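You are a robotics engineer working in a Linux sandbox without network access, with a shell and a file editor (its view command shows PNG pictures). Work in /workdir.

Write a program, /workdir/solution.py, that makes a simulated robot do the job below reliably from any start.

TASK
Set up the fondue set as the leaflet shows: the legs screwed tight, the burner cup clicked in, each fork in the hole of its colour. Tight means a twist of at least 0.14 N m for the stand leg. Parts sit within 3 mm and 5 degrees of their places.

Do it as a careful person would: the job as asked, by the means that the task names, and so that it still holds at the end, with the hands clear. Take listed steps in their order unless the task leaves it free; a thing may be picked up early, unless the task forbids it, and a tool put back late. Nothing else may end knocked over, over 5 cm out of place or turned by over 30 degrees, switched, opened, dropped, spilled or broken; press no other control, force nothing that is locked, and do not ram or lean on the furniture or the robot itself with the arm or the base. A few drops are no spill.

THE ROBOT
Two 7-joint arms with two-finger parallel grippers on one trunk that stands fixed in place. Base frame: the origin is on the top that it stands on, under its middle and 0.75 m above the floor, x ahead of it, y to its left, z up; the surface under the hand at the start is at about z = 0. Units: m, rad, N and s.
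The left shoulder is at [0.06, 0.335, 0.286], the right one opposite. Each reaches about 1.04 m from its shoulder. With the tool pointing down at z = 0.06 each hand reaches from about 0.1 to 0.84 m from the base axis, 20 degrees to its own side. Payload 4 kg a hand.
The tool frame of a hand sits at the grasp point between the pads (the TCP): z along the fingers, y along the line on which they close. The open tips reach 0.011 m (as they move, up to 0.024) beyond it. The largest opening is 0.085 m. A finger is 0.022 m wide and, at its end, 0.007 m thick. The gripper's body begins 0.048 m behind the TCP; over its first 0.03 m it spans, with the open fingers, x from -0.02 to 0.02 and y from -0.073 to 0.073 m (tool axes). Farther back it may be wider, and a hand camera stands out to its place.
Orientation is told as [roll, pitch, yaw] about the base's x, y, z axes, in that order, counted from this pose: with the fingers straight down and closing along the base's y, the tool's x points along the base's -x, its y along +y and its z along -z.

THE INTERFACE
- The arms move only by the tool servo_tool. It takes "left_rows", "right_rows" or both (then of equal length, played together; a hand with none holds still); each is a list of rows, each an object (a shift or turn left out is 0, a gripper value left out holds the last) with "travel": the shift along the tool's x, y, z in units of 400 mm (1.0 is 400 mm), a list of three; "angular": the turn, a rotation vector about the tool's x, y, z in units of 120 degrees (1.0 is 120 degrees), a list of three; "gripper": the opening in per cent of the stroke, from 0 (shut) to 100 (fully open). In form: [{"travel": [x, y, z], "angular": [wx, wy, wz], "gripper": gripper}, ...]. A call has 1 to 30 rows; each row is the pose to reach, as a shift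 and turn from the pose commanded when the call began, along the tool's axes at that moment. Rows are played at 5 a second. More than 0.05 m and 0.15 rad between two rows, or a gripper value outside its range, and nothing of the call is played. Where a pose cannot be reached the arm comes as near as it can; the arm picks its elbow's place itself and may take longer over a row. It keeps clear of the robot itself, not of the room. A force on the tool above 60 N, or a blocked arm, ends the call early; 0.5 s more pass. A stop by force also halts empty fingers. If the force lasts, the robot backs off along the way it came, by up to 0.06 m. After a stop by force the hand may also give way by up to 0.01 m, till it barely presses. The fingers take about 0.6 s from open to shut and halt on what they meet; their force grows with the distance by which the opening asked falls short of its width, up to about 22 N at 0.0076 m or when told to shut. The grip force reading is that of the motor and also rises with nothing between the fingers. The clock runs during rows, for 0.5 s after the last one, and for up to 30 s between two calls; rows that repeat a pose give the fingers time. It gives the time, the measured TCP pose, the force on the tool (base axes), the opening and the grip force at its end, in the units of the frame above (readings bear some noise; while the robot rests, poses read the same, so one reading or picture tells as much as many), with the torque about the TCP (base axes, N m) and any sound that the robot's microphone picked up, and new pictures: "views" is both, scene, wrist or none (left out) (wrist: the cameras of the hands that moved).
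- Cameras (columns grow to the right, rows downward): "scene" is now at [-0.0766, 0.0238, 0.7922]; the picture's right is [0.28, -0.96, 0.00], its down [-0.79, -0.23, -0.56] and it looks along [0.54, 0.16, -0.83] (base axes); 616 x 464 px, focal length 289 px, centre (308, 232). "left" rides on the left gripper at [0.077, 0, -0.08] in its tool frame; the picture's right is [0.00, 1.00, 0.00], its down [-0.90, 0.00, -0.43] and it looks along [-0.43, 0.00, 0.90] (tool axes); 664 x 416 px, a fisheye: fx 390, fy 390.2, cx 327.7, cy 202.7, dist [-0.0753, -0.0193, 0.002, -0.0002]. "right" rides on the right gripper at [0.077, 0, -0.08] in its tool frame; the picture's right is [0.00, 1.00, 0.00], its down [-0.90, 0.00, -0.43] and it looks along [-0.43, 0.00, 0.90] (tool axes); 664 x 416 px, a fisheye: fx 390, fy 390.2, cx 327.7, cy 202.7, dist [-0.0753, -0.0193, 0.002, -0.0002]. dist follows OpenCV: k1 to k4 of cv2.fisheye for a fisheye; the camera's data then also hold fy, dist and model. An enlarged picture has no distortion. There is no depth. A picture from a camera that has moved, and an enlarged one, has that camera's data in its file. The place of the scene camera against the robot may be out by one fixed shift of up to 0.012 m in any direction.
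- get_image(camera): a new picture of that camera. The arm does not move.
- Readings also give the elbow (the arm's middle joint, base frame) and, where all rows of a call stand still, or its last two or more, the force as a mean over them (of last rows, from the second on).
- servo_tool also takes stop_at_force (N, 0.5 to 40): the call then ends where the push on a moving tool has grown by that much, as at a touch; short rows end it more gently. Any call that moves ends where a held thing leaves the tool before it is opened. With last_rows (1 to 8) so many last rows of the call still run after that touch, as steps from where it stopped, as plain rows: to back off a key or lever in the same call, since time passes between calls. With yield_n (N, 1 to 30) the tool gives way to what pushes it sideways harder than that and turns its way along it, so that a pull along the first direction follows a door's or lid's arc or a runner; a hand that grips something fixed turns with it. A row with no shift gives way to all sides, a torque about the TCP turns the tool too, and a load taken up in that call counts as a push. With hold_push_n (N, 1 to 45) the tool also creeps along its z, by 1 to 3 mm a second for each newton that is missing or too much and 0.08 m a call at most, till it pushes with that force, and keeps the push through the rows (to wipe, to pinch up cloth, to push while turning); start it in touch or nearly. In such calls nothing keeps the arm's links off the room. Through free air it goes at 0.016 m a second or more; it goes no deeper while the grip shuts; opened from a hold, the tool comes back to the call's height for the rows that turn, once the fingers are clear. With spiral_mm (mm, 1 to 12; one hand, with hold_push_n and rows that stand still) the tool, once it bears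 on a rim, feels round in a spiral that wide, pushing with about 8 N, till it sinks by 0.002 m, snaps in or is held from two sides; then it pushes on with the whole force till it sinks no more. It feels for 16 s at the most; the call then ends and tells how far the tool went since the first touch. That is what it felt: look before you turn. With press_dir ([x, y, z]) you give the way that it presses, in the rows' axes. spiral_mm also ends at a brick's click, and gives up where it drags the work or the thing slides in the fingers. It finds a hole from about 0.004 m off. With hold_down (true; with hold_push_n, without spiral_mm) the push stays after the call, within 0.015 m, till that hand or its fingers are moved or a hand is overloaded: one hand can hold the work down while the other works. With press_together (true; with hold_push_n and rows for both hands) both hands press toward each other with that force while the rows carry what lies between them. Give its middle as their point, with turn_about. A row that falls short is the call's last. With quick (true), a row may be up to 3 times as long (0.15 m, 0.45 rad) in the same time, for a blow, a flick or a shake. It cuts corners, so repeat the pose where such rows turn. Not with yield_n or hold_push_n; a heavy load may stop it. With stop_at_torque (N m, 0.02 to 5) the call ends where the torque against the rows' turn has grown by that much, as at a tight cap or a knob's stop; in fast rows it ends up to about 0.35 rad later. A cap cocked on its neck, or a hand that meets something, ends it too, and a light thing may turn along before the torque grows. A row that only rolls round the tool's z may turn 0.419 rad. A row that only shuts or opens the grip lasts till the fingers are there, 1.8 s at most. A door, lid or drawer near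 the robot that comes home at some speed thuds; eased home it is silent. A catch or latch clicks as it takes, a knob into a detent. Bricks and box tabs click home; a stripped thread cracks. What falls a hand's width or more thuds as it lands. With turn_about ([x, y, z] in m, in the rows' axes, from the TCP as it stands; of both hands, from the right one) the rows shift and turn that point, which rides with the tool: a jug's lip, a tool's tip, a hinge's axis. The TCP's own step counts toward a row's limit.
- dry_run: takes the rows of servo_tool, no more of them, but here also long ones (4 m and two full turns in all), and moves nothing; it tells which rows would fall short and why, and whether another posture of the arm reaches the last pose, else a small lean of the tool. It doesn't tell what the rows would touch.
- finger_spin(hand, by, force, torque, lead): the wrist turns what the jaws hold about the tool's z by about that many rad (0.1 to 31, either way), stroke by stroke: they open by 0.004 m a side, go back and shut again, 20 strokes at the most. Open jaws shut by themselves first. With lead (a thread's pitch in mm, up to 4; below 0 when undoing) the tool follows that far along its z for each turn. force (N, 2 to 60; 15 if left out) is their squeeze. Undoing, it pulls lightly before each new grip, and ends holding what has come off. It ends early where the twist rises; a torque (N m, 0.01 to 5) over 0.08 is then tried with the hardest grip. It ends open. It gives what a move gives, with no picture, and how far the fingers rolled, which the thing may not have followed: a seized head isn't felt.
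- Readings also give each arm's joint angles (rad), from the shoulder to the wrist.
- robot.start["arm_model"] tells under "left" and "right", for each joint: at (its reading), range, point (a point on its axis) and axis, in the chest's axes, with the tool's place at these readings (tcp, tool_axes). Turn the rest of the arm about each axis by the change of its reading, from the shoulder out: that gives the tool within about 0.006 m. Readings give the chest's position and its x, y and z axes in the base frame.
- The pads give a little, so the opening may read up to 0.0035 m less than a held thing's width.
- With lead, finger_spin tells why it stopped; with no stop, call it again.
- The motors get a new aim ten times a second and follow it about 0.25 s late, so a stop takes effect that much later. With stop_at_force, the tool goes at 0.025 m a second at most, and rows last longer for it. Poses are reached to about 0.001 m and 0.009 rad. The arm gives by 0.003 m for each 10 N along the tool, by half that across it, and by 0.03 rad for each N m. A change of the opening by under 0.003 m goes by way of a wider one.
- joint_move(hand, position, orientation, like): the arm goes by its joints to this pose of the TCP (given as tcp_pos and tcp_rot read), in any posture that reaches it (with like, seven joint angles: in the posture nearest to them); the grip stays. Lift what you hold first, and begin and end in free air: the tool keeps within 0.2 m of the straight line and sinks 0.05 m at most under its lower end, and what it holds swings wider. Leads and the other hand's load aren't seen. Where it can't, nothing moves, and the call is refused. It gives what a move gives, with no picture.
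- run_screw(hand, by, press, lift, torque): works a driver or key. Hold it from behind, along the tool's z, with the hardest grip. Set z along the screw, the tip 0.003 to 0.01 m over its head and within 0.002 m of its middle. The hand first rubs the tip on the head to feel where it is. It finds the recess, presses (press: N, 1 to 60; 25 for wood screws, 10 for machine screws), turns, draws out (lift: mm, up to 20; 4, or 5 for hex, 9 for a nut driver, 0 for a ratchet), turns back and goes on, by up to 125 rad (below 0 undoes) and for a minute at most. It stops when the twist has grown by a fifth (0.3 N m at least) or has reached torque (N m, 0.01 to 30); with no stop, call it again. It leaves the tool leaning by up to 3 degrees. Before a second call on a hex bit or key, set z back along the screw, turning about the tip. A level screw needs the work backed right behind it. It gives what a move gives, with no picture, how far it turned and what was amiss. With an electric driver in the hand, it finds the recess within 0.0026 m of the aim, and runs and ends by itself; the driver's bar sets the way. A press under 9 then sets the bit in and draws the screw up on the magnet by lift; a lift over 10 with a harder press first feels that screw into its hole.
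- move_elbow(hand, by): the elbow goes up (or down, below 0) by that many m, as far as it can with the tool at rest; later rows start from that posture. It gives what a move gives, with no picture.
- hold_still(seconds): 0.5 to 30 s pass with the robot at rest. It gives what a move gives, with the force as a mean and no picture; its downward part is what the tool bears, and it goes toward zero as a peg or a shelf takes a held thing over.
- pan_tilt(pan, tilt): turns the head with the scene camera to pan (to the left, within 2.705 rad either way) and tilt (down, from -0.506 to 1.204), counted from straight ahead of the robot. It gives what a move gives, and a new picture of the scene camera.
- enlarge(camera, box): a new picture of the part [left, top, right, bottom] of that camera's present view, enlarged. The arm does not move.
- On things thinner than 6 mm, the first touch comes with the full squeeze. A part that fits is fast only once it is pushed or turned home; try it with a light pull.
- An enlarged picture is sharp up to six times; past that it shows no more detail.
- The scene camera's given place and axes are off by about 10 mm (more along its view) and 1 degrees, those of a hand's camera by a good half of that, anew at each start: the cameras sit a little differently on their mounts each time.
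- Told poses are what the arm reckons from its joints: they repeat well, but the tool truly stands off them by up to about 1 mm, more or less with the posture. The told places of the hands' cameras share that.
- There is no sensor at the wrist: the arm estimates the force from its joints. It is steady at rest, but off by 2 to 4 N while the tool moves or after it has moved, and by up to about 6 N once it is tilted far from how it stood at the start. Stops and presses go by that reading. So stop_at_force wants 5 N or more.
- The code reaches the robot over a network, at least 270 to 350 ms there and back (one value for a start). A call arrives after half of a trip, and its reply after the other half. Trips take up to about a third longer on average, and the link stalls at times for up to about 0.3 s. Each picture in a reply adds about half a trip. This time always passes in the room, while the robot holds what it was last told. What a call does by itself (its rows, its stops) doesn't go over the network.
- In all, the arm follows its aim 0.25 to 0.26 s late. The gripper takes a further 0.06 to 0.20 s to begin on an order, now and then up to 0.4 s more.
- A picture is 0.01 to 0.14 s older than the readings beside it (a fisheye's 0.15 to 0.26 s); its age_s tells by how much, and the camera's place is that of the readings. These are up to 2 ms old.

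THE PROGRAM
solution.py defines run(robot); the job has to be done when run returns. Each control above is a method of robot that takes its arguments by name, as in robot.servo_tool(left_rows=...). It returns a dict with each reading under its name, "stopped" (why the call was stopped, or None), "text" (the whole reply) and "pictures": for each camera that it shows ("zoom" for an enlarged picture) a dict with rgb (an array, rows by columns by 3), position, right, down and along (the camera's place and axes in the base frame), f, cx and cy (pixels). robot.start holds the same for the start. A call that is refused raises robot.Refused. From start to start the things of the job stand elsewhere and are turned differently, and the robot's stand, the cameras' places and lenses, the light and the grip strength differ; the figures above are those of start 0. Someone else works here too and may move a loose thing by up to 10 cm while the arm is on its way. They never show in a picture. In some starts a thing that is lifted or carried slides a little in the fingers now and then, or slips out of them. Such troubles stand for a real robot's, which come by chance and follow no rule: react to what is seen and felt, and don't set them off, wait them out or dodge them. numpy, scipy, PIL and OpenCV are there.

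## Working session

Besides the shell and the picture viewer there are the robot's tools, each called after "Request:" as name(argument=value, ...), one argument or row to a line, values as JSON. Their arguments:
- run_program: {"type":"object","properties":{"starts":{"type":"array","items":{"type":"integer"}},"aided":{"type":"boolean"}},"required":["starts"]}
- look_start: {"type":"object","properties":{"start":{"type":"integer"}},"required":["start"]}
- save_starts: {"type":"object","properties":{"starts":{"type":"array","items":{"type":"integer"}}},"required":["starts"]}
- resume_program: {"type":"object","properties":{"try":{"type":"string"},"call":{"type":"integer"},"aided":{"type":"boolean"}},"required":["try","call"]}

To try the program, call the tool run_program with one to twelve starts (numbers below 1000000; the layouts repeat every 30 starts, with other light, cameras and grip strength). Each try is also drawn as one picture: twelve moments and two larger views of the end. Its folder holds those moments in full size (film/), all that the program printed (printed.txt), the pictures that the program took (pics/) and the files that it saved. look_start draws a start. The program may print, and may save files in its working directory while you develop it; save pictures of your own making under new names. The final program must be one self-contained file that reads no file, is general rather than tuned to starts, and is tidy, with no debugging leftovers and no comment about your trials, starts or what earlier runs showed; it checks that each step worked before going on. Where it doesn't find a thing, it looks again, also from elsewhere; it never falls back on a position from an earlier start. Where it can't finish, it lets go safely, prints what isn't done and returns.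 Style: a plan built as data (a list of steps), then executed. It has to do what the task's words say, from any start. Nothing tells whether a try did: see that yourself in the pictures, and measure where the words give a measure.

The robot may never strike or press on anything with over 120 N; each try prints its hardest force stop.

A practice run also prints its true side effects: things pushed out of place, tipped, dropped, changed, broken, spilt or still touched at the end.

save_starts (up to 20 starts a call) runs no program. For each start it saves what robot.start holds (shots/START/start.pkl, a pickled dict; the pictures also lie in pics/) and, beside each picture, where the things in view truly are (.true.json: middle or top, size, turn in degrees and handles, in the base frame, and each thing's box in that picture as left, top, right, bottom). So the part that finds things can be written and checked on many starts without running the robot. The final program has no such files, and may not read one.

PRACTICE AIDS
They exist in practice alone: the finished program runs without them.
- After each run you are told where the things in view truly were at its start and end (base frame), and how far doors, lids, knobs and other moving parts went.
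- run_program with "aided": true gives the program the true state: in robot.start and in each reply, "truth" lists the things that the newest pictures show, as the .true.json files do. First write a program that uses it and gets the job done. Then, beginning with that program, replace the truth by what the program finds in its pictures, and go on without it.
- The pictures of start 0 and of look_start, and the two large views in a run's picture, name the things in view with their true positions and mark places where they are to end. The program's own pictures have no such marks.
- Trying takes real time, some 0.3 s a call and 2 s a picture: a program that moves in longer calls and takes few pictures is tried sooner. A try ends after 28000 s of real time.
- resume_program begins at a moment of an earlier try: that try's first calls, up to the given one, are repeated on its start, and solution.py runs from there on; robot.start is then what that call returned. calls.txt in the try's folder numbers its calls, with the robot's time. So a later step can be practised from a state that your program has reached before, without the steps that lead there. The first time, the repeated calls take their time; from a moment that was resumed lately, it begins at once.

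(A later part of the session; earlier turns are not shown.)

```bash
cd /workdir; cat src/f_bench.py; cat dev/logger.py dev/mk.sh dev/C.py dev/R.py
```

```text
# ------------------------------------------------------------------------------ what is on the table

class Bench:
    """Where the board, the leaflet and the parts are known to be."""

    def __init__(self, parts):
        self.board, self.leaflet = Part("board", BOARD), Part("leaflet", LEAFLET)
        self.parts, self.room = parts, []
        self.spent = []     # where forks have lain, and their rack may still be

    def solids(self, *without):
        things = [self.board, self.leaflet, *self.parts]
        return STAND + [solid for thing in things if thing not in without for solid in thing.solids()]

    def sighting(self, picture, part, body, *without):
        return Sighting(picture, part.kind.outline, body, part.kind.solids,
                        self.solids(part, *without) + picture.fingers)

    def best_fit(self, picture, part, starts, spans, step):
        """The pose, shifted from one of some starts along the spans, whose edges fit best."""
        shifts, fits = lattice(step, *spans), []
        for start in starts:
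            scores = self.sighting(picture, part, lambda: start).scores(shifts, step)
            fits.append((scores.max(), shift(*shifts[scores.argmax()]) @ start))
        return max(fits, key=lambda fit: fit[0])[1]

    def find_board(self, picture):
        """Find the board and the leaflet behind it in a picture of the head's camera."""
        starts = [shift(0.4, y) @ turn(Z, yaw) for y in (-0.3, 0, 0.3) for yaw in np.arange(-0.3, 0.31, 0.1)]
        board = Guess(self.best_fit(picture, self.board, starts, (0.18 * X, 0.16 * Y), 0.006), FLAT)
        sighting = self.sighting(picture, self.board, lambda: board.pose)
        refine([sighting], [board, picture.lens.mount], (5, 4, 3, 3, 2, 2))
        if sighting.support() < 0.7:
            return False
        self.board.pose, self.room = board.pose, room(board.pose)
        starts = [board.pose @ shift(0.14, -0.03) @ turn(Z, yaw) for yaw in np.arange(-0.12, 0.13, 0.03)]
        leaflet = Guess(self.best_fit(picture, self.leaflet, starts, (0.04 * X, 0.14 * Y), 0.004), FLAT)
        sighting = self.sighting(picture, self.leaflet, lambda: leaflet.pose)
        refine([sighting], [leaflet], (4, 3, 2, 2))
        self.leaflet.pose = leaflet.pose
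        return sighting.support() > 0.5

    def calibrate(self, pictures):
        """Fit the hands' cameras to their own fingers and to the board, and the board with them."""
        sightings, mounts = [], {picture.lens.mount: picture.lens.mount.values.copy() for picture in pictures}
        for picture in pictures:
            fingers = Sighting(picture, finger_outline(picture.opening), lambda tool=picture.carrier: tool)
            if not picture.lens.mount.values.any():
                shifts = lattice(0.0012, 0.011 * X, 0.011 * Y, 0.011 * Z)
                picture.lens.mount.values[:3] = -shifts[fingers.scores(shifts @ picture.carrier[:3, :3].T, 0.0012).argmax()]
                refine([fingers], [picture.lens.mount], (6, 6, 4, 3, 2, 2))
            sightings.append(fingers)
        starts = [self.board.pose @ turn(Z, yaw) for yaw in np.arange(-0.06, 0.07, 0.02)]
        board = Guess(self.best_fit(pictures[-1], self.board, starts, (0.05 * X, 0.05 * Y), 0.002), FLAT)
        sightings += [self.sighting(picture, self.board, lambda: board.pose) for picture in pictures]
        refine(sightings, [board, *mounts], (10, 8, 6, 4, 3, 2, 2))
        if min(sighting.support() for sighting in sightings) < 0.55:
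            for mount, values in mounts.items():
                mount.values = values
            return False
        self.leaflet.pose = board.pose @ inverse(self.board.pose) @ self.leaflet.pose
        self.board.pose, self.room = board.pose, room(board.pose)
        return True

    def move_board(self, pose):
        """The board has been seen at a pose; what is fitted to it goes along."""
        pose = shift(*pose[:2, 3]) @ turn(Z, heading(pose[:, 0]))
        for part in self.parts:
            if part.fitted:
                part.pose = pose @ inverse(self.board.pose) @ part.pose
        self.board.pose = pose

    def track_board(self, pictures):
        """The board's pose as these pictures show it, or None if they show that it is gone."""
        start = self.board.pose
        for searched in (False, True):
            board = Guess(start, (0.003, 0.003, 0.0007, 0.002, 0.002, 0.01))
            sightings = [self.sighting(picture, self.board, lambda: board.pose) for picture in pictures]
            if len(sightings[0].rows) < 40 and not searched:
                return start
            refine(sightings, [board], (8, 6, 4, 3, 2))
            if sightings[0].support() > (0.6 if searched else 0.45):
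                self.move_board(board.pose)
                return board.pose
            if not searched:
                starts = [start @ turn(Z, yaw) for yaw in np.arange(-0.3, 0.31, 0.03)]
                start = self.best_fit(pictures[0], self.board, starts, (0.11 * X, 0.11 * Y), 0.004)
        return None

    # -- loose parts

    def table(self, picture, step):
        """Points of the table top that lie in the picture, near enough to make things out."""
        points = apply(self.board.pose, [-0.07, -0.0425, 0]) + lattice(step, 0.38 * X, 0.6 * Y)
        near = np.linalg.norm(points - picture.pose[:3, 3], axis=1) < 1.9e-3 * picture.focal
        return points[near & picture.holds(picture.spots(points))]

    def take_white(self, picture):
        """Learn from the bare table how the picture's camera shows colours."""
        points = self.table(picture, 0.02)
        points = points[unhidden(points, picture.pose[:3, 3], self.solids() + picture.fingers)]
        if len(points) > 100 or picture.lens.wood is None:
            picture.lens.wood = np.median(sample(picture.rgb, picture.spots(points)[None])[0], 0).astype(np.float32)

    def candidates(self, picture, part, count=4):
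        """Poses on the table at which the picture shows the part's colours, each with its odds."""
        kind, others, found = part.kind, self.solids(part), []
        table = self.table(picture, 0.004)
        for rest in kind.rests[:1 if part.lost_at is None else None]:
            core = apply(rest.pose, rest.paint[0].points)
            places = table[picture.share(rest.paint[0], table[:, None] + core) > 0.55]
            if not len(places):
                continue
            middles = places + core.mean(0)
            places = places[(Obstacles(others).gaps(np.c_[middles, np.zeros(len(middles))]) > 0.003)
                            & unhidden(middles, picture.pose[:3, 3], others + picture.fingers)]
            period = kind.period if lean(rest.pose) < 1 else 2 * math.pi
            poses = [turn(Z, yaw) @ rest.pose for yaw in np.arange(0, period + 0.01, 0.08)]
            scores = np.array([np.prod([picture.share(paint, places[:, None] + apply(pose, paint.points))
                                        for paint in rest.paint], axis=0) for pose in poses])
            best = scores.max(0)
            for k in peaks(places, best, 0.025, count):
                plateau = (best > 0.85 * best[k]) & (np.linalg.norm(places - places[k], axis=1) < 0.025)
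                k = np.linalg.norm(places - places[plateau].mean(0), axis=1).argmin()
                yaws = np.flatnonzero(scores[:, k] >= best[k])
                found.append((best[k], 1.0 if rest is kind.rests[0] else 0.85, shift(*places[k]) @ poses[yaws[len(yaws) // 2]]))
        found.sort(key=lambda entry: -entry[0])
        return [(odds, pose) for score, odds, pose in found[:count] if score > max(0.2, 0.6 * found[0][0])]

    def judge(self, picture, part, start):
        """How sure the picture makes it (0 to 1) that the part is near a pose, and where."""
        guess = Guess(self.best_fit(picture, part, [start], (0.01 * X, 0.01 * Y), 0.002), FLAT)
        sighting = self.sighting(picture, part, lambda: guess.pose)
        if sighting.shown() < 0.3:
            return 0.0, start
        refine([sighting], [guess], (6, 5, 4, 3, 2))
        shares = [sighting.shown()]
        if start[2, 3] < 0.03:
            shares += [picture.share(paint, apply(guess.pose, paint.points)) for paint in part.kind.rest_like(start).paint]
        return sighting.support() * np.prod(np.minimum(np.array(shares) / 0.7, 1)), guess.pose

    def search(self, picture, parts):
        """Look for some parts in a picture, the large ones first, and keep the surest finds."""
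        self.take_white(picture)
        for part in sorted(parts, key=lambda part: (-part.kind.bulk(), part.sure)):
            for odds, start in self.candidates(picture, part):
                sure, pose = self.judge(picture, part, start)
                if odds * sure > max(part.sure, 0.55):
                    part.sure, part.pose = odds * sure, pose

    def review(self, picture, wanted):
        """Check that a wanted part, and the loose ones in full view, are still in their places."""
        self.take_white(picture)
        for part in self.parts:
            if part.pose is None or (part.fitted and part is not wanted):
                continue
            near = np.linalg.norm(part.middle() - picture.pose[:3, 3]) < 0.4
            if part is wanted or (near and self.sighting(picture, part, lambda: part.pose).shown() > 0.85):
                sure, pose = self.judge(picture, part, part.pose)
                if sure > 0.5:
                    part.sure, part.pose = sure, pose
                elif part is wanted or sure < 0.25:
                    part.lose()
        self.search(picture, [part for part in self.parts if part.pose is None or (part is wanted and part.kind in FORKS)])

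    def pinpoint(self, picture, part):
        """Measure a part from close by; False if it is not where it was."""
        spreads = (0.002, 0.002, 0.002, 0.01, 0.01, 0.02) if lean(part.pose) > 1 else (0.002, 0.002, 0, 0, 0, 0.02)
        guess = Guess(part.pose, spreads, shift(*part.middle()))
        sighting = self.sighting(picture, part, lambda: guess.pose)
        refine([sighting], [guess], (10, 8, 6, 4, 3, 2))
        if sighting.support() < 0.4:
            return False
        part.pose = guess.pose
        return True

    # -- parts in the hand and in their places

    def in_hand(self, pictures, part, held):
        """The pose of a held part in the tool's axes, or None if the pictures do not show it."""
        tool, pads = pictures[0].carrier, shift(z=0.012)
        for searched in (False, True):
            guess = Guess(held, (0.002, 0.0005, 0.002, 0.02, 0.03, 0.02), pads)
            sightings = [self.sighting(picture, part, lambda: tool @ guess.pose) for picture in pictures]
            refine(sightings, [guess], (10, 8, 6, 4, 3, 2))
            if max(sighting.support() for sighting in sightings) > 0.5:
                return guess.pose
            if not searched:
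                starts = [tool @ pads @ turn(Y, angle) @ inverse(pads) @ held for angle in np.arange(-0.6, 0.61, 0.04)]
                held = inverse(tool) @ self.best_fit(pictures[0], part, starts, 0.03 * tool[:3, [0, 2]].T, 0.0015)
        return None

    def sits(self, pictures, part, place):
        """Whether the pictures show the part in its place on the board. Its pose is set as they show it."""
        board = self.track_board(pictures)
        if board is None:
            raise Setback("the board is not where it was")
        goal = part.kind.turned_like(board @ place, part.pose)
        start = goal
        for searched in (False, True):
            guess = Guess(start, (0.002, 0.002, 0.0015, 0.03, 0.03, 0.05))
            sightings = [self.sighting(picture, part, lambda: guess.pose) for picture in pictures]
            refine(sightings, [guess], (8, 6, 4, 3, 2))
            if max(sighting.support() for sighting in sightings) > 0.5:
                distance, angle = apart(guess.pose, part.kind.turned_like(goal, guess.pose))
                part.sure, part.fitted = 1.0, distance < 0.003 and angle < 0.065
                part.pose = part.kind.turned_like(self.board.pose @ place, goal) if part.fitted else guess.pose
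                return part.fitted
            if not searched:
                starts = [raised(goal, height) @ turn(Z, yaw) for height in (0, 0.005, 0.01, 0.015)
                          for yaw in (np.arange(-0.3, 0.31, 0.06) if part.kind.period else [0])]
                start = self.best_fit(pictures[0], part, starts, (0.015 * X, 0.015 * Y), 0.0015)
        part.fitted = False
        return False
import pickle, time, os, builtins
np.set_printoptions(precision=1,suppress=True,linewidth=220,floatmode='fixed')
_OUT=open(os.environ.get('OUTTXT','out.txt'),'w',buffering=1); _LOG=open(os.environ.get('CALLS','calls.pk'),'wb'); _N=[0]; TRUTH={}; SUP=[]; JOB=[]
def P(*a): builtins.print(*a,file=_OUT)
def print(*a): P('!!',*a); builtins.print(*a)
_call=Link.call
def _logged(self,control,**k):
    if not _N[0]: pickle.dump({a:(v if a!='pictures' else {c:{x:y for x,y in p.items() if x!='rgb'} for c,p in v.items()}) for a,v in self.robot.start.items()},_LOG)
    _N[0]+=1
    try: r=_call(self,control,**k)
    except Setback as e: P(' #',_N[0],'REFUSED',str(e)[:200]); pickle.dump((_N[0],control,k,str(e)),_LOG); raise
    rec={a:v for a,v in r.items() if a not in('pictures','arm_model')}
    rec['cams']={c:{a:v for a,v in p.items() if a!='rgb'} for c,p in r.get('pictures',{}).items()}
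    pickle.dump((_N[0],control,k,rec),_LOG); _LOG.flush()
    if 'truth' in r and r.get('pictures'): TRUTH['now']=r['truth']
    keep=[l.replace('the force on the tool changed by as much as was asked','force').split('; the commanded')[0][:170] for l in r['text'].split('\n') if l and not l.startswith(('left_','right_','chest','head','clock')) and 'joints allow' not in l and ' times' not in l]
    if keep and control not in('get_image','enlarge'): P(' #',_N[0],control,r.get('clock'),' | '.join(keep))
    return r
Link.call=_logged
_TN={'leg':'stand leg','damper':'burner damper','pot':'fondue pot','crock':'dip crock','lid':'fondue lid'}
def cmp(kind,pose):
    if pose is None: return 'None'
    b=kind.balls()[:,:3]; c=(b.max(0)+b.min(0))/2
    if kind in FORKS: c=np.array([0,0,.0885])
    name=_TN.get(kind.name,kind.name.replace(' fork',' fondue fork'))
    ts=[t for t in TRUTH.get('now') or [] if t['name']==name]
    if not ts: return ''
    cs=[apply(pose@turn(Z,a),c) for a in (around(3) if kind is RING else [0])]
    t,c=min(((t,c) for t in ts for c in cs),key=lambda tc:np.linalg.norm(tc[0]['centre']-tc[1]))
    return 'err %s lean %.1f/%s'%((c-t['centre'])*1e3,np.degrees(lean(pose)),t['tilt'])+(' yaw %.1f/%s'%(np.degrees(heading(pose[:,0])),t['yaw']) if kind.period else '')
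def _tw(a,b): return untwist(inverse(a)@b)*[1e3,1e3,1e3,57.3,57.3,57.3] if a is not None and b is not None else None
_sup=Sighting.support
def _s(self): v=_sup(self); SUP.append('%.2f/%d'%(v,len(self.rows))); return v
Sighting.support=_s
_CASES=open(os.environ.get('CASES','cases.pk'),'wb')
_look=Lens.look
def _l(self,*a,**k):
    p=_look(self,*a,**k); p.n=_N[0]; return p
Lens.look=_l
def _enc(x):
    if isinstance(x,Picture): return ('pic',getattr(x,'n',0),x.lens.name,x.carrier,x.opening,x.lens.mount.values.copy(),x.lens.wood,[(f.pose,f.half,f.ring,f.flare,f.skin) for f in x.fingers])
    if isinstance(x,Part): return ('part',x.name)
    if isinstance(x,list): return [_enc(y) for y in x]
    return x
def _case(name,b,a):
    pickle.dump((name,_N[0],[(p.name,p.pose,p.sure,p.lost_at,p.fitted) for p in [b.board,b.leaflet,*b.parts]],_enc(list(a)),TRUTH.get('now')),_CASES); _CASES.flush()
def wrap(cls,name,show):
    f=getattr(cls,name)
    def g(self,*a,**k):
        if cls is Bench: _case(name,self,a)
        n=len(SUP); before=show(self,a,None,None); r=f(self,*a,**k)
        t=show(self,a,r,before)
        if t: P('  ',name,'#%d'%_N[0],t,' '.join(SUP[n:][-4:]))
        del SUP[n:]; return r
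    setattr(cls,name,g)
wrap(Bench,'calibrate',lambda s,a,r,b:1 if b is None else f'{r} {untwist(s.board.pose)[[0,1,5]]*1e3}')
wrap(Bench,'in_hand',lambda s,a,r,b:1 if b is None else f'{_tw(a[2],r)} '+(cmp(a[1].kind,a[0][0].carrier@r) if r is not None else ''))
wrap(Bench,'track_board',lambda s,a,r,b:[s.board.pose] if b is None else f'{_tw(b[0],r)}')
wrap(Bench,'pinpoint',lambda s,a,r,b:[a[1].pose] if b is None else f'{r} {_tw(b[0],a[1].pose)} {cmp(a[1].kind,a[1].pose)}')
wrap(Bench,'review',lambda s,a,r,b:[{p:p.pose for p in s.parts}] if b is None else f'{a[1].sure:.2f} {cmp(a[1].kind,a[1].pose)} '+' '.join(f'[{p.name} MOVED {None if p.pose is None else (p.pose-q)[:3,3]*1e3}]' for p,q in b[0].items() if q is not None and (p.pose is None or np.linalg.norm((p.pose-q)[:3,3])>.006)))
wrap(Bench,'search',lambda s,a,r,b:[[p for p in a[1] if p.pose is None]] if b is None else b[0] and f'found {[p.name for p in b[0] if p.pose is not None]}'[:100])
_ref=refine; LAST=[]
def refine(s,g,*a): _ref(s,g,*a); LAST[:]=[s,g]
wrap(Bench,'sits',lambda s,a,r,b:1 if b is None else f'{r} {LAST[1][0].values*[1e3,1e3,1e3,57.3,57.3,57.3]} {cmp(a[1].kind,LAST[1][0].pose)}')
wrap(Job,'lower',lambda s,a,r,b:1 if b is None else f'short {r*1e3:.1f} F {s.load.hand.reading("wrist_force")}')
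wrap(Job,'choose_carry',lambda s,a,r,b:[time.process_time()] if b is None else (f'{r.hand.name} cost {r.cost:.1f} tilt {np.pi-lean(r.tool):.2f} at {a[0].pose[:3,3]*1e3}' if r else 'NONE')+' cpu %.1f'%(time.process_time()-b[0]))
_do=Job.do
def _d(self,step):
    JOB[:]=[self]; P('==',step.text,'#%d'%_N[0],'t',self.link.readings['clock'],'cpu %.0f'%time.process_time())
    try: return _do(self,step)
    except Hopeless: raise
    except Exception:
        import traceback; P(traceback.format_exc()); raise
Job.do=_d
#!/bin/bash
/workdir/dev/build.sh a_base a2_outline b_parts c_vision d_hand e_plan f_bench g_job "$@" h_run
# replay of logged Bench calls
import os,sys; os.environ['OMP_NUM_THREADS']='1'; os.environ['OPENBLAS_NUM_THREADS']='1'
sys.path.insert(0,'/workdir/dev')
from S import *
from R import load
from PIL import Image
cv2.setNumThreads(1)
KINDS={'first leg':LEG,'second leg':LEG,'third leg':LEG,**{k.name:k for k in [CUP,TIN,DAMPER,RING,POT,CROCK,LID,*FORKS]}}
_TN={'leg':'stand leg','damper':'burner damper','pot':'fondue pot','crock':'dip crock','lid':'fondue lid'}
class Run:
    def __init__(s,name):
        s.name=name; s.dir=f'/workdir/runs/{name}'; L=load(s.dir); s.start=L[0]; s.calls={r[0]:r for r in L[1:]}
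        for c,p in s.start['pictures'].items(): p['rgb']=np.array(Image.open(glob.glob(f'{s.dir}/pics/000_{c}.png')[0]).convert('RGB'))
        s.files=dict(zip([r[0] for r in L[1:] if r[1]=='enlarge'],sorted(glob.glob(s.dir+'/pics/*_zoom.png'),key=lambda f:int(os.path.basename(f).split('_')[0]))))
        s.cases=[]; f=open(s.dir+'/cases.pk','rb')
        while True:
            try: s.cases.append(pickle.load(f))
            except (EOFError,pickle.UnpicklingError): break
    def pic(s,e,LN):
        _,n,lens,carrier,opening,mount,wood,fingers=e
        d=dict(s.calls[n][3]['cams']['zoom']); d['rgb']=np.array(Image.open(s.files[n]).convert('RGB'))
        LN[lens].mount.values=mount.copy(); LN[lens].wood=wood
        p=Picture(d,LN[lens],carrier,opening); p.fingers=[Solid(*f) for f in fingers]; p.n=n; p.truth=s.calls[n][3].get('truth'); return p
    def case(s,c):
        name,n,parts,args,truth=c; LN=lenses(s.start)
        b=Bench([Part(nm,KINDS[nm],*rest) for nm,*rest in parts[2:]]); b.board.pose=parts[0][1]; b.leaflet.pose=parts[1][1]; b.room=room(b.board.pose)
        def dec(x):
            if isinstance(x,tuple) and x[0]=='pic': return s.pic(x,LN)
            if isinstance(x,tuple) and x[0]=='part': return [p for p in b.parts if p.name==x[1]][0]
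            if isinstance(x,list): return [dec(y) for y in x]
            return x
        return b,dec(args),truth
    def get(s,name,n): return s.case([c for c in s.cases if c[0]==name and c[1]==n][0])
    def all(s,name,part=None):
        return [c for c in s.cases if c[0]==name and (part is None or any(isinstance(a,tuple) and a[0]=='part' and part in a[1] for a in c[3]))]
def tof(kind,pose,truth):
    b=kind.balls()[:,:3]; c=(b.max(0)+b.min(0))/2
    if kind in FORKS: c=np.array([0,0,.0885])
    name=_TN.get(kind.name,kind.name.replace(' fork',' fondue fork'))
    ts=[t for t in truth or [] if t['name']==name]
    if not ts or pose is None: return None,np.full(3,np.nan)
    cs=[apply(pose@turn(Z,a),c) for a in (around(3) if kind is RING else [0])]
    t,c=min(((t,c) for t in ts for c in cs),key=lambda tc:np.linalg.norm(tc[0]['centre']-tc[1]))
    return t,(c-t['centre'])*1e3
def runs(prefix): return sorted([os.path.basename(d) for d in glob.glob(f'/workdir/runs/{prefix}_start*')],key=lambda n:int(n.split('start')[1]))
def save(ims,path='/tmp/v.png',cols=3,size=520):
    ims=[cv2.resize(i,(size,size),interpolation=cv2.INTER_AREA) for i in ims]
    while len(ims)%cols: ims.append(np.zeros_like(ims[0]))
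    Image.fromarray(np.vstack([np.hstack(ims[i:i+cols]) for i in range(0,len(ims),cols)])).save(path)
import pickle
def load(p):
    f=open(p+'/calls.pk','rb'); L=[]
    while True:
        try: L.append(pickle.load(f))
        except (EOFError,pickle.UnpicklingError): return L
```

```bash
cd /workdir; ls runs | tail -20; grep -h "finger_spin" runs/018_start*/out.txt | cut -c1-260 | head -60
```

```text
016_start27
016_start29
016_start3
016_start5
016_start8
017_start3
017_start6
017_start9
018_start0
018_start1
018_start10
018_start11
018_start12
018_start2
018_start25
018_start4
018_start5
018_start7
018_start8
018_start9
 # 65 finger_spin 187.5 fingers rolled: 16.232 | strokes: 6
 # 66 finger_spin 252.3 fingers rolled: 9.425 | strokes: 6 | stopped: it turns too hard, or the strokes slip, at about 0.18 N m
 # 109 finger_spin 373.3 fingers rolled: 14.661 | strokes: 6
 # 110 finger_spin 439.8 fingers rolled: 11.414 | strokes: 6
 # 111 finger_spin 509.6 fingers rolled: 13.614 | strokes: 5
 # 126 finger_spin 596.8 fingers rolled: 9.076 | strokes: 7 | stopped: it turns too hard, or the strokes slip, at about 0.21 N m
 # 169 finger_spin 714.9 fingers rolled: 14.312 | strokes: 6
 # 170 finger_spin 779.0 fingers rolled: 10.437 | strokes: 6 | stopped: it turns too hard, or the strokes slip, at about 0.18 N m
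 # 65 finger_spin 179.9 fingers rolled: 16.232 | strokes: 6
 # 66 finger_spin 241.2 fingers rolled: 8.954 | strokes: 6 | stopped: the twist at the wrist rose to the torque asked for
 # 111 finger_spin 363.8 fingers rolled: 14.486 | strokes: 6
 # 112 finger_spin 431.6 fingers rolled: 11.537 | strokes: 6 | stopped: the twist at the wrist rose to the torque asked for
 # 155 finger_spin 548.5 fingers rolled: 14.661 | strokes: 6
 # 156 finger_spin 617.8 fingers rolled: 11.292 | strokes: 6 | stopped: it turns too hard, or the strokes slip, at about 0.23 N m
 # 68 finger_spin 187.4 fingers rolled: 15.533 | strokes: 6
 # 69 finger_spin 254.2 fingers rolled: 10.437 | strokes: 6 | stopped: it turns too hard, or the strokes slip, at about 0.19 N m
 # 116 finger_spin 386.6 fingers rolled: 17.279 | strokes: 6
 # 117 finger_spin 439.4 fingers rolled: 7.749 | strokes: 5 | stopped: it turns too hard, or the strokes slip, at about 0.22 N m
 # 162 finger_spin 573.0 fingers rolled: 17.628 | strokes: 6
 # 163 finger_spin 634.0 fingers rolled: 8.29 | strokes: 6 | stopped: the twist at the wrist rose to the torque asked for
 # 67 finger_spin 190.0 fingers rolled: 17.279 | strokes: 6
 # 68 finger_spin 249.4 fingers rolled: 7.837 | strokes: 6 | stopped: the twist at the wrist rose to the torque asked for
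 # 114 finger_spin 380.7 fingers rolled: 17.977 | strokes: 6
 # 115 finger_spin 440.2 fingers rolled: 7.313 | strokes: 6 | stopped: the twist at the wrist rose to the torque asked for
 # 161 finger_spin 567.0 fingers rolled: 14.137 | strokes: 6
 # 162 finger_spin 641.0 fingers rolled: 11.781 | strokes: 7 | stopped: the twist at the wrist rose to the torque asked for
 # 65 finger_spin 176.2 fingers rolled: 15.01 | strokes: 6
 # 66 finger_spin 239.9 fingers rolled: 10.455 | strokes: 6 | stopped: it turns too hard, or the strokes slip, at about 0.17 N m
 # 111 finger_spin 367.9 fingers rolled: 17.453 | strokes: 6
 # 112 finger_spin 420.1 fingers rolled: 7.295 | strokes: 5 | stopped: it turns too hard, or the strokes slip, at about 0.18 N m
 # 158 finger_spin 546.3 fingers rolled: 15.184 | strokes: 6
 # 159 finger_spin 609.4 fingers rolled: 9.547 | strokes: 6 | stopped: it turns too hard, or the strokes slip, at about 0.20 N m
 # 69 finger_spin 196.2 fingers rolled: 17.279 | strokes: 6
 # 70 finger_spin 246.8 fingers rolled: 7.61 | strokes: 5 | stopped: the twist at the wrist rose to the torque asked for
 # 113 finger_spin 364.6 fingers rolled: 15.01 | strokes: 6
 # 114 finger_spin 426.6 fingers rolled: 10.105 | strokes: 6 | stopped: the twist at the wrist rose to the torque asked for
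 # 157 finger_spin 549.7 fingers rolled: 16.406 | strokes: 6
 # 158 finger_spin 601.6 fingers rolled: 8.762 | strokes: 5 | stopped: the twist at the wrist rose to the torque asked for
 # 67 finger_spin 188.3 fingers rolled: 17.977 | strokes: 6
 # 68 finger_spin 242.8 fingers rolled: 7.749 | strokes: 5 | stopped: it turns too hard, or the strokes slip, at about 0.22 N m
 # 111 finger_spin 363.2 fingers rolled: 15.708 | strokes: 6
 # 112 finger_spin 428.9 fingers rolled: 9.983 | strokes: 6 | stopped: it turns too hard, or the strokes slip, at about 0.22 N m
 # 155 finger_spin 553.7 fingers rolled: 17.628 | strokes: 6
 # 156 finger_spin 607.5 fingers rolled: 8.203 | strokes: 5 | stopped: the twist at the wrist rose to the torque asked for
 # 64 finger_spin 175.7 fingers rolled: 15.882 | strokes: 6
 # 65 finger_spin 236.2 fingers rolled: 12.566 | strokes: 5
 # 66 finger_spin 295.9 fingers rolled: 9.425 | strokes: 6
 # 79 finger_spin 387.1 fingers rolled: 16.406 | strokes: 6
 # 80 finger_spin 452.7 fingers rolled: 12.566 | strokes: 5
 # 81 finger_spin 518.5 fingers rolled: 12.566 | strokes: 5
 # 96 finger_spin 612.6 fingers rolled: 14.312 | strokes: 6
 # 97 finger_spin 677.7 fingers rolled: 12.566 | strokes: 5
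 # 98 finger_spin 741.7 fingers rolled: 12.566 | strokes: 5
 # 113 finger_spin 838.6 fingers rolled: 9.215 | strokes: 8 | stopped: it turns too hard, or the strokes slip, at about 0.19 N m
 # 156 finger_spin 954.9 fingers rolled: 14.661 | strokes: 6
 # 157 finger_spin 1037.4 fingers rolled: 15.307 | strokes: 7
 # 158 finger_spin 1108.0 fingers rolled: 13.09 | strokes: 5
 # 173 finger_spin 1203.9 fingers rolled: 15.359 | strokes: 6
 # 174 finger_spin 1269.0 fingers rolled: 12.566 | strokes: 5
 # 175 finger_spin 1334.9 fingers rolled: 12.566 | strokes: 5
```

```bash
cd /workdir; cat runs/018_start7/out.txt | cut -c1-200 | head -330
```

```text
== find the board and the parts #0 t 0.0 cpu 0
   calibrate #4 True [395.5 -60.3  -0.3] 1.00/124 0.84/391
   calibrate #6 True [395.5 -59.8  -0.6] 1.00/124 0.99/124 0.81/391 0.89/398
   search #7 found ['first leg', 'second leg', 'damper', 'pot', 'red fork', 'blue fork', 'white fork'] 0.87/100 0.27/45 0.87/100 0.79/42
   search #7 found ['burner cup', 'yellow fork'] 0.35/88 0.40/60 0.56/97 0.84/97
   search #9 found ['pot ring', 'crock'] 0.33/105 0.47/78 0.50/101 0.24/91
   search #11 found ['third leg'] 0.80/113
   search #13 found [] 0.89/62
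   calibrate #18 True [395.5 -59.8  -1.0] 0.98/124 0.82/391 0.89/398 0.81/395
   calibrate #20 True [395.4 -59.7  -1.0] 0.81/390 0.90/398 0.82/395 0.84/300
   search #21 found ['fuel tin'] 0.84/103
   search #21 found ['purple fork'] 0.65/95 0.68/91 0.44/85
   search #23 found ['lid', 'green fork'] 0.93/91 0.90/91 0.96/90 0.96/90
== screw the first leg on #23 t 57.4 cpu 6
   choose_carry #23 right cost 1.1 tilt 0.00 at [285.5  84.5   0.0] cpu 4.0 
   review #27 0.78 err [ 0.9 -0.2 -0.5] lean 0.0/0  0.82/109
   pinpoint #29 True [0.2 0.2 0.0 0.0 0.0 0.0] err [ 1.1 -0.0 -0.5] lean 0.0/0 0.91/110
   in_hand #40 [ 0.1 -0.8  0.9 -0.0  0.2 -0.0] err [ 1.2 -0.9 -0.1] lean 0.1/0 0.80/100 0.85/100
   track_board #40 [ 0.1 -0.2 -0.7  0.0 -0.0 -0.1] 0.89/186
   in_hand #45 [ 0.1 -0.1  0.0 -0.0 -0.1 -0.0] err [ 0.5 -0.2  0.0] lean 0.3/0 0.76/104 0.79/104
   track_board #45 [-0.2  0.1  0.2  0.0 -0.0  0.2] 0.92/107
 # 49 servo_tool 101.4 stopped in row 12 (right hand): force
   lower #49 short 0.1 F [-1.5  0.4  0.1] 
   track_board #53 [ 0.1  0.1  0.1  0.0 -0.0 -0.1] 0.90/183
   sits #53 True [ 0.1  0.2  1.0  0.1 -0.0  0.1] err [1.1 0.2 0.7] lean 0.1/0 0.75/110 0.85/110
   track_board #56 [ 0.4 -0.4 -0.1  0.0 -0.0 -0.1] 0.95/172
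   pinpoint #58 True [-0.7  0.1  0.0  0.0  0.0 -0.0] err [ 0.8 -0.2 -0.5] lean 0.0/0 0.86/110
 # 64 finger_spin 182.0 fingers rolled: 16.057 | strokes: 6
 # 65 finger_spin 243.5 fingers rolled: 9.844 | strokes: 6 | stopped: the twist at the wrist rose to the torque asked for
   track_board #68 [ 0.2  0.0 -0.2  0.0 -0.0  0.1] 0.96/125
   sits #68 True [ 0.1 -0.0  1.0  0.1 -0.1  0.2] err [ 0.7 -0.4  0.3] lean 0.1/0 0.83/112 0.88/112
== screw the second leg on #68 t 246.2 cpu 12
   choose_carry #68 right cost 0.9 tilt 0.00 at [247.9 -68.6   0.0] cpu 3.0 
   review #71 0.75 err [ 0.4  0.7 -0.5] lean 0.0/0  0.78/111 0.82/71
   pinpoint #73 True [-0.1 -0.5  0.0  0.0  0.0  0.0] err [ 0.3  0.2 -0.5] lean 0.0/0 0.88/109
   in_hand #84 [-0.9  0.2  0.6  0.3  0.5  0.0] err [ 0.2 -0.0 -0.2] lean 0.6/0 0.75/97 0.76/97
   track_board #84 [-0.9  0.0 -0.6  0.0 -0.0 -0.2] 0.93/163
   in_hand #89 [ 0.5 -0.2 -0.1 -0.1 -0.4  0.0] err [ 0.1 -0.1 -0.4] lean 0.8/1 0.69/96 0.77/96
   track_board #89 [ 0.2 -0.1  0.1  0.0 -0.0  0.2] 0.90/125
 # 93 servo_tool 286.9 stopped in row 11 (right hand): force
   lower #93 short 0.1 F [-0.3  1.4  0.9] 
   track_board #97 [ 0.1  0.2  0.5  0.0 -0.0 -0.3] 0.91/143
   sits #97 True [ 0.0 -0.1  0.7  0.1 -0.0  0.0] err [0.9 0.2 0.8] lean 0.1/0 0.78/111 0.86/111
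   track_board #100 [-0.2 -0.3 -0.4  0.0 -0.0  0.3] 0.94/141
   pinpoint #102 True [ 0.1  0.0  0.0  0.0  0.0 -0.0] err [ 0.5 -0.1 -0.5] lean 0.0/0 0.86/109
 # 108 finger_spin 366.0 fingers rolled: 15.359 | strokes: 6
 # 109 finger_spin 434.6 fingers rolled: 10.734 | strokes: 6 | stopped: the twist at the wrist rose to the torque asked for
   track_board #112 [ 2.2  1.4  0.1  0.0 -0.0 -0.6] 0.93/106
   sits #112 True [ 0.1 -0.1  0.3  0.1 -0.1 -0.3] err [ 1.3  0.5 -0.1] lean 0.1/0 0.84/112 0.88/112
== screw the third leg on #112 t 437.1 cpu 16
   choose_carry #112 right cost 0.9 tilt 0.00 at [161.8   6.8   0.0] cpu 1.4 
   review #115 0.79 err [ 0.4  0.5 -0.5] lean 0.0/0  0.83/111 0.79/84
   pinpoint #117 True [ 0.6  0.2  0.0  0.0  0.0 -0.1] err [ 0.9  0.7 -0.5] lean 0.0/0 0.87/110
   in_hand #126 [-0.0  0.5  0.3  0.3  0.0  0.0] err [ 0.5  0.6 -0.8] lean 0.4/0 0.88/88 0.92/88
   track_board #126 [ 0.0 -0.2 -0.6 -0.0 -0.1 -0.2] 0.91/355
   in_hand #131 [-0.1 -0.0 -0.0 -0.0  0.0  0.0] err [1.1 0.9 0.5] lean 0.3/1 0.91/88 0.92/88
   track_board #131 [-0.4  0.1  0.3 -0.0 -0.0  0.1] 0.83/156
 # 135 servo_tool 474.0 stopped in row 12 (right hand): force
   lower #135 short 0.1 F [-0.4  0.1  0.0] 
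   track_board #139 [ 0.3 -0.0  0.3  0.0 -0.1 -0.1] 0.95/330
   sits #139 True [ 0.3  0.0  0.7  0.2 -0.0  0.2] err [0.8 0.5 0.4] lean 0.2/0 0.88/111 0.85/111
   track_board #142 [-0.2 -0.1 -0.1 -0.0 -0.1  0.0] 0.95/329
   pinpoint #144 True [-0.1 -0.2  0.0  0.0  0.0  0.1] err [ 0.4  0.3 -0.5] lean 0.0/0 0.86/110
 # 150 finger_spin 552.7 fingers rolled: 14.835 | strokes: 6
 # 151 finger_spin 617.4 fingers rolled: 9.983 | strokes: 6 | stopped: the twist at the wrist rose to the torque asked for
   track_board #154 [ 0.1 -0.4  0.1 -0.0 -0.1 -0.1] 0.96/327
   sits #154 True [ 0.2 -0.1  0.8  0.1 -0.0  0.1] err [ 1.6 -0.0  0.3] lean 0.2/0 0.85/111 0.81/111
== click the burner cup in #154 t 619.9 cpu 19
   choose_carry #154 left cost 2.0 tilt 0.00 at [ 156.7 -146.5    0.0] cpu 1.8 
   review #159 0.94 err [0.0 0.6 0.0] lean 0.0/0  0.94/81 0.93/103 0.83/71
   pinpoint #161 True [ 0.1 -0.2  0.0  0.0  0.0  0.0] err [0.1 0.5 0.0] lean 0.0/0 0.61/83
   in_hand #172 [ 0.1  0.5 -0.3  0.0 -1.0 -0.0] err [1.0 0.6 0.3] lean 0.8/0 0.64/84 0.55/84
   track_board #172 [-0.3 -0.0  0.1 -0.0  0.0  0.1] 0.89/126
   in_hand #177 [ 0.1  0.1  0.1  0.1 -0.1 -0.0] err [0.2 0.1 0.4] lean 0.2/1 0.67/84 0.52/84
   track_board #177 [-0.1  0.1  0.7  0.0  0.0  0.0] 0.78/69
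 # 181 servo_tool 665.3 heard: snap | stopped in row 9 (left hand): force
   lower #181 short -0.4 F [-0.9  1.3 -1.2] 
   track_board #185 [-0.1  0.1  0.0  0.0  0.0 -0.2] 0.83/110
   sits #185 True [ 0.2  0.2  0.4 -0.0 -0.0 -0.0] err [0.0 1.0 0.4] lean 0.0/0 0.93/82 0.74/82
== put the fuel tin into the cup #185 t 670.1 cpu 21
   choose_carry #185 left cost 2.3 tilt 0.00 at [ 216.1 -334.1    0.0] cpu 1.9 
   review #189 0.93 err [ 1.8  0.4 -0.5] lean 0.0/0  0.93/91 0.92/72
   pinpoint #191 True [-0.4 -0.1  0.0  0.0  0.0 -0.0] err [ 1.4  0.3 -0.5] lean 0.0/0 0.79/97
   in_hand #202 [ 0.7  0.6  1.0 -0.3 -0.3 -0.0] err [0.9 0.4 0.4] lean 0.5/0 0.92/97 0.94/97
   track_board #202 [-0.0  0.0  0.2  0.0 -0.0  0.1] 0.81/231
   in_hand #207 [-0.1 -0.2  0.1 -0.3  0.3 -0.0] err [1.5 0.4 0.6] lean 0.3/0 0.91/97 0.95/97
   track_board #207 [ 0.1 -0.0  0.6 -0.0  0.0 -0.0] 0.87/90
 # 211 servo_tool 713.2 stopped in row 17 (left hand): force
   lower #211 short 0.9 F [-0.6  0.6  0.7] 
   track_board #215 [-0.0 -0.3  0.4 -0.0  0.0 -0.1] 0.85/169
   sits #215 True [-0.2  0.3  1.9 -0.4  0.0 -0.2] err [1.3 0.0 1.8] lean 0.4/0 0.99/75 1.00/75
== put the damper on the tin #215 t 716.9 cpu 23
   choose_carry #215 left cost 2.1 tilt 0.00 at [ 238.6 -244.3    0.0] cpu 1.1 
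   review #219 0.96 err [0.7 0.5 0.0] lean 0.0/0  0.96/73
   pinpoint #221 False [0.0 0.0 0.0 0.0 0.0 0.0] err [61.7  2.5  0.0] lean 0.0/0 0.00/69
   choose_carry #222 left cost 1.8 tilt 0.00 at [ 237.7 -244.5    0.0] cpu 1.1 
   search #225 found ['damper'] 0.89/70
   review #225 0.89 err [-0.1  0.7  0.0] lean 0.0/0 [damper MOVED [-61.8  -1.7   0.0]] 0.08/72
   choose_carry #225 left cost 1.7 tilt 0.00 at [ 175.9 -246.3    0.0] cpu 1.3 
   review #228 0.89 err [-0.1  0.6  0.0] lean 0.0/0  0.89/73
   pinpoint #230 True [ 0.0  0.1  0.0  0.0  0.0 -0.0] err [-0.0  0.7  0.0] lean 0.0/0 1.00/69
   in_hand #242 [ 0.3 -0.2  0.3  0.1 -0.3  0.0] err [0.3 0.0 0.6] lean 0.4/0 0.99/68 1.00/68
   track_board #242 [ 0.9 -0.1  0.3 -0.0 -0.0 -0.1] 0.89/168
   in_hand #247 [ 0.0 -0.1  0.1 -0.0  0.1 -0.0] err [ 0.3 -0.2 -0.1] lean 0.3/1 1.00/68 0.99/68
   track_board #247 [-0.8  0.5  0.5 -0.0  0.0  0.2] 0.86/88
 # 251 servo_tool 770.4 stopped in row 11 (left hand): force
   lower #251 short 0.2 F [0.3 2.1 0.5] 
   track_board #255 [-0.0 -0.4  0.2  0.0  0.0 -0.2] 0.85/175
   sits #255 True [ 0.5 -0.2  0.7 -0.0 -0.2 -0.0] err [0.4 0.2 0.9] lean 0.2/0 0.89/72 1.00/72
== put the pot ring on the legs #255 t 774.6 cpu 28
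   choose_carry #255 right cost 1.2 tilt 0.00 at [110.7 161.4   0.0] cpu 0.5 
   review #261 0.85 err [0.6 0.2 0.0] lean 0.0/0 yaw 19.9/170.0  0.85/199
   pinpoint #263 True [-0.8 -0.4  0.0  0.0  0.0  0.1] err [ 0.1 -0.4  0.0] lean 0.0/0 yaw 20.0/170.0 0.92/170
   in_hand #274 [-0.6 -1.4 -0.1  0.0 -0.3  1.9] err [-0.7 -0.2 -0.1] lean 0.3/0 yaw 0.8/151.0 0.90/134 0.90/154
   track_board #274 [-0.4  0.2  0.0  0.0 -0.0  0.1] 0.77/141
   in_hand #277 [ 0.1 -0.0  0.1 -0.0 -0.1  0.0] err [-0.0 -0.2 -0.0] lean 0.2/0 yaw -0.6/149.0 0.87/134 0.88/154
   track_board #277 [ 0.8 -0.4 -0.2  0.1  0.0 -0.2] 0.88/129
 # 281 servo_tool 817.7 stopped in row 15 (right hand): force
   lower #281 short 0.9 F [-1.1  1.2 -1.4] 
   track_board #285 [ 0.5  0.4 -0.1  0.0 -0.0 -0.0] 0.79/221
   sits #285 True [ 0.1 -0.1  0.3  0.2 -0.4  0.1] err [ 0.4 -0.3  0.1] lean 0.5/0 yaw -0.8/149.0 0.89/177 0.92/177
== put the pot on the ring #285 t 821.4 cpu 29
   choose_carry #285 right cost 0.9 tilt 0.08 at [416.4 154.0   0.0] cpu 0.8 
   review #288 0.95 err [ 0.4  0.7 -0.5] lean 0.0/0 yaw 91.6/92.0  0.99/150
   pinpoint #290 True [-0.1 -0.2  0.0  0.0  0.0  0.0] err [ 0.6  0.6 -0.5] lean 0.0/0 yaw 91.6/92.0 0.92/146
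   in_hand #301 [ 0.1 -0.8  0.1  0.4  0.1 -0.0] err [-1.7  0.4  1.5] lean 0.4/1 yaw 108.8/108.0 0.64/100 0.49/131
   track_board #301 [-0.5  0.0 -0.2  0.0 -0.0  0.1] 0.78/134
   in_hand #306 [-0.1 -0.1  0.1 -0.0  0.1 -0.1] err [-1.1 -0.2  0.7] lean 0.1/1 yaw 109.2/108.0 0.68/99 0.50/130
   track_board #306 [ 0.0 -0.6 -0.3  0.0 -0.0  0.0] 0.84/99
 # 310 servo_tool 858.3 stopped in row 11 (right hand): force
   lower #310 short 0.7 F [-0.9  0.3 -1.2] 
   track_board #314 [-0.1  0.3 -0.2 -0.0 -0.0  0.1] 0.83/189
   sits #314 True [ 1.0 -0.5  0.1  0.1 -0.1 -0.9] err [ 0.1  0.1 -0.6] lean 0.1/0 yaw 108.3/108.0 0.98/150 0.99/150
== put the crock into the pot #314 t 862.6 cpu 31
   choose_carry #314 left cost 3.2 tilt 0.20 at [219.9 433.0   0.0] cpu 1.4 
   review #319 0.89 err [0.3 0.6 0.0] lean 0.0/0  0.89/175
   pinpoint #321 True [-0.0 -0.0  0.0  0.0  0.0 -0.0] err [0.3 0.6 0.0] lean 0.0/0 0.89/163
   in_hand #333 [-0.1  0.8  1.3  0.7  0.6 -0.1] err [0.3 0.0 0.0] lean 1.0/1 0.87/119 0.81/144
   track_board #333 [-0.5 -0.4  0.2  0.0 -0.0  0.0] 0.86/78
   in_hand #338 [ 0.0  0.0  0.0  0.0 -0.0 -0.0] err [0.4 0.3 0.7] lean 0.1/0 0.82/119 0.78/144
   track_board #338 [-0.0 -0.4  0.4 -0.0 -0.0  0.1] 0.92/60
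 # 342 servo_tool 909.6 stopped in row 16 (left hand): force
   lower #342 short 0.3 F [0.1 2.0 0.1] 
   track_board #346 [-0.0 -0.8  0.5 -0.0  0.0 -0.1] 0.84/139
   sits #346 True [ 0.0 -0.4  0.6 -0.2  0.1 -0.1] err [-0.2 -1.5  1.1] lean 0.2/0 0.85/175 0.89/175
== put the lid on #346 t 913.9 cpu 33
   choose_carry #346 right cost 1.6 tilt 0.00 at [ 277.4 -547.4    0.0] cpu 1.2 
   review #351 0.99 err [ 0.8  0.1 -1.0] lean 0.0/0  0.99/80
   pinpoint #353 True [-0.1 -0.1  0.0  0.0  0.0  0.0] err [ 0.7  0.1 -1.0] lean 0.0/0 1.00/68
   in_hand #366 [ 0.0 -0.1  0.2 -0.4 -0.1  0.0] err [-0.4  0.5 -0.4] lean 0.5/0 0.96/70 0.96/70
   track_board #366 [ 0.2  2.2 -0.3  0.0 -0.0  0.1] 0.70/118
   in_hand #371 [-0.0 -0.0  0.0 -0.1 -0.0  0.0] err [ 0.4 -0.1 -0.8] lean 0.1/0 0.90/70 0.91/70
   track_board #371 [ 0.1 -0.9 -0.3  0.0 -0.0 -0.0] 0.79/113
 # 375 servo_tool 961.4 stopped in row 11 (right hand): force
   lower #375 short 0.7 F [-1.8  1.9  0.1] 
   track_board #379 [ 0.0  0.7 -0.5  0.0 -0.0 -0.1] 0.73/208
   sits #379 True [-0.2 -0.1  0.7  0.0 -0.0  0.0] err [-0.7  0.9 -0.8] lean 0.1/0 0.90/80 0.97/80
== put the red fork into its hole #379 t 965.1 cpu 35
   choose_carry #379 right cost 3.3 tilt 0.20 at [ 339.4 -391.6   22.0] cpu 2.3 
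   review #382 0.93 err [ 0.5  0.8 -0.0] lean 90.0/90  0.93/98 0.94/99 0.92/103
   pinpoint #384 True [-0.6 -0.9  0.1 -0.5  0.1  0.0] err [ 0.6  0.3 -0.2] lean 89.5/90 0.93/94
 # 393 REFUSED joint_move was refused: it found no way there; nothing moved
   in_hand #398 [ 0.2 -0.5 -2.2  0.2  0.1  0.1] err [ 0.0  1.5 -1.0] lean 0.2/0 0.84/87 0.66/88
   track_board #398 [0.0 0.0 0.0 0.0 0.0 0.0] 
   in_hand #403 [-0.0  0.6 -0.3  0.4 -0.0 -0.0] err [-0.9  1.4 -0.5] lean 0.7/0 0.82/87 0.80/88
   track_board #403 [0.0 0.0 0.0 0.0 0.0 0.0] 
 # 406 servo_tool 1014.1 stopped in row 30 (right hand): force
   lower #406 short -1.9 F [1.2 2.7 0.3] 
   track_board #410 [-0.7  0.1 -0.6  0.0 -0.0  0.1] 0.76/221
   sits #410 True [-0.6 -0.2 -0.8 -0.5 -0.4  0.4] err [-1.1  1.2 -0.9] lean 0.6/0 0.91/76 0.91/76
== put the yellow fork into its hole #410 t 1018.1 cpu 38
   choose_carry #410 right cost 4.8 tilt 0.25 at [ 338.9 -294.3   22.0] cpu 1.3 
   review #416 0.83 err [ 0.1  0.5 -0.0] lean 90.0/90  0.83/96 0.86/99 0.86/98
   pinpoint #418 True [-0.3  0.8  0.3 -0.0  0.1  0.0] err [0.4 0.3 0.9] lean 90.0/90 0.85/96
   in_hand #431 [ 0.3 -2.1 -1.4  0.1 -0.0 -0.0] err [ 0.0  0.7 -1.2] lean 0.1/0 0.78/89 0.76/89
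   track_board #431 [0.0 0.0 0.0 0.0 0.0 0.0] 
   in_hand #434 [ 0.1  0.4 -0.3  0.3 -0.0 -0.0] err [-0.2  1.3 -0.8] lean 0.4/0 0.80/89 0.78/89
   track_board #434 [0.0 0.0 0.0 0.0 0.0 0.0] 
 # 438 servo_tool 1074.5 stopped in row 30 (right hand): force
   lower #438 short -2.1 F [-0.3  1.5  0.8] 
   track_board #442 [ 0.5 -0.4 -0.5  0.0 -0.0 -0.1] 0.74/233
   sits #442 True [-0.6  0.5 -1.5 -0.2 -0.2 -0.3] err [-1.4  1.9 -1.6] lean 0.3/0 0.90/77 0.90/77
== put the green fork into its hole #442 t 1078.2 cpu 40
   choose_carry #442 right cost 4.6 tilt 0.38 at [ 338.5 -455.0   22.0] cpu 2.5 
   review #446 0.83 err [ 0.2 -0.6 -0.0] lean 90.0/90  0.82/96 0.80/96 0.85/97
   pinpoint #448 True [ 1.0 -0.4  0.1 -0.4 -0.2  0.0] err [0.2 0.1 0.3] lean 89.6/90 0.88/96
   in_hand #460 [ 0.7 -0.9 -0.5  0.0 -0.3  0.0] err [-0.6  0.4 -0.1] lean 0.3/0 0.65/84 0.76/84
   track_board #460 [-0.3  0.2  0.0  0.0  0.0  0.2] 0.65/63
   in_hand #465 [-0.4  0.2 -0.1  0.1  0.1 -0.0] err [-0.1  1.3 -0.7] lean 0.2/0 0.64/86 0.80/86
   track_board #465 [-0.1 -0.2  0.1  0.0  0.0 -0.0] 0.67/67
 # 469 servo_tool 1133.7 stopped in row 30 (right hand): force
   lower #469 short -1.6 F [ 0.9  1.3 -0.1] 
   track_board #473 [ 0.8 -0.1 -0.3  0.1 -0.0 -0.1] 0.75/259
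   sits #473 True [-0.1  1.1 -1.5  0.3  0.1 -0.3] err [-0.1  1.1 -1.5] lean 0.3/0 0.84/77 0.90/77
== put the blue fork into its hole #473 t 1137.5 cpu 43
   choose_carry #473 right cost 4.4 tilt 0.38 at [ 337.7 -359.7   22.0] cpu 2.8 
   review #478 0.85 err [ 0.3  0.1 -0.0] lean 90.0/90  0.84/96
   pinpoint #480 True [-0.4 -0.8  0.2 -0.5  0.3  0.0] err [0.5 0.1 0.1] lean 89.5/90 0.88/96
   in_hand #492 [-0.3 -0.2 -1.3  0.3 -0.0 -0.1] err [-0.4  0.6 -1.1] lean 0.4/1 0.78/86 0.83/86
   track_board #492 [-0.5  0.1 -0.0  0.0 -0.0  0.1] 0.64/84
   in_hand #497 [ 0.0  0.1 -0.2  0.1 -0.0  0.0] err [ 0.5  0.7 -0.3] lean 0.2/0 0.73/86 0.81/86
   track_board #497 [ 0.1  0.2 -0.1  0.0  0.0  0.0] 0.71/95
 # 501 servo_tool 1195.8 stopped in row 30 (right hand): force
   lower #501 short -1.5 F [0.5 1.5 1.1] 
   track_board #505 [-0.6  0.0 -0.3  0.1 -0.0 -0.0] 0.74/255
   sits #505 True [-0.2  0.8 -0.3  0.6  0.4  0.0] err [-0.6  1.2 -0.2] lean 0.8/0 0.71/76 0.89/76
== put the white fork into its hole #505 t 1199.6 cpu 47
   choose_carry #505 right cost 3.4 tilt 0.38 at [ 338.4 -327.1   22.0] cpu 2.0 
   review #509 0.78 err [ 0.2  0.2 -0.0] lean 90.0/90  0.78/96 0.87/98
   pinpoint #511 True [-0.7 -1.3  0.2 -0.6  0.3  0.0] err [ 0.4  0.0 -0.4] lean 89.4/90 0.91/96
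   in_hand #523 [ 0.7  0.1  0.2 -0.1 -0.0  0.3] err [0.5 0.7 0.5] lean 0.1/1 0.73/84 0.80/84
   track_board #523 [ 0.2 -0.1  0.0  0.0  0.0  0.1] 0.72/109
   in_hand #528 [-0.1  0.0  0.1 -0.0  0.1 -0.0] err [ 0.7 -0.7  0.9] lean 0.5/1 0.80/84 0.81/84
   track_board #528 [ 0.9 -0.6  0.2  0.0  0.0 -0.1] 0.76/118
 # 532 servo_tool 1256.5 stopped in row 30 (right hand): force
   lower #532 short -0.6 F [0.6 1.3 0.8] 
   track_board #536 [-1.3  0.8 -0.5  0.1  0.0  0.1] 0.74/243
   sits #536 True [0.2 0.0 0.4 0.5 0.4 0.1] err [ 0.1 -0.6 -0.0] lean 0.8/0 0.92/75 0.89/75
== put the purple fork into its hole #536 t 1260.6 cpu 50
   choose_carry #536 right cost 3.4 tilt 0.38 at [ 337.8 -423.3   22.0] cpu 2.3 
   review #540 0.88 err [ 0.2  0.5 -0.0] lean 90.0/90  0.88/96
   pinpoint #542 True [-0.9 -1.3  0.2 -0.6  0.3  0.0] err [ 0.3  0.0 -0.4] lean 89.4/90 0.94/96
   in_hand #552 [-0.9 -0.4 -1.3  0.3  0.4 -0.0] err [-0.1 -0.1 -0.4] lean 0.4/1 0.67/84 0.73/84
   track_board #552 [ 0.6 -0.0 -0.2  0.0  0.0 -0.1] 0.66/97
   in_hand #557 [ 0.3  0.6 -0.1  0.2 -0.1  0.0] err [ 0.0  0.1 -0.0] lean 0.1/0 0.68/84 0.77/84
   track_board #557 [ 0.3 -0.3 -0.1  0.1  0.0  0.0] 0.70/112
 # 561 servo_tool 1314.2 stopped in row 30 (right hand): force
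   lower #561 short -0.9 F [0.5 1.7 0.9] 
   track_board #565 [ 0.2 -0.8 -0.4  0.1  0.0 -0.1] 0.72/244
   sits #565 True [-0.0  0.0  0.6  0.7  0.1  0.2] err [ 1.1 -2.3  0.5] lean 0.7/0 0.81/78 0.85/78
== look the set over and clear the hands away #565 t 1317.9 cpu 53
!! The fondue set is set up.
```

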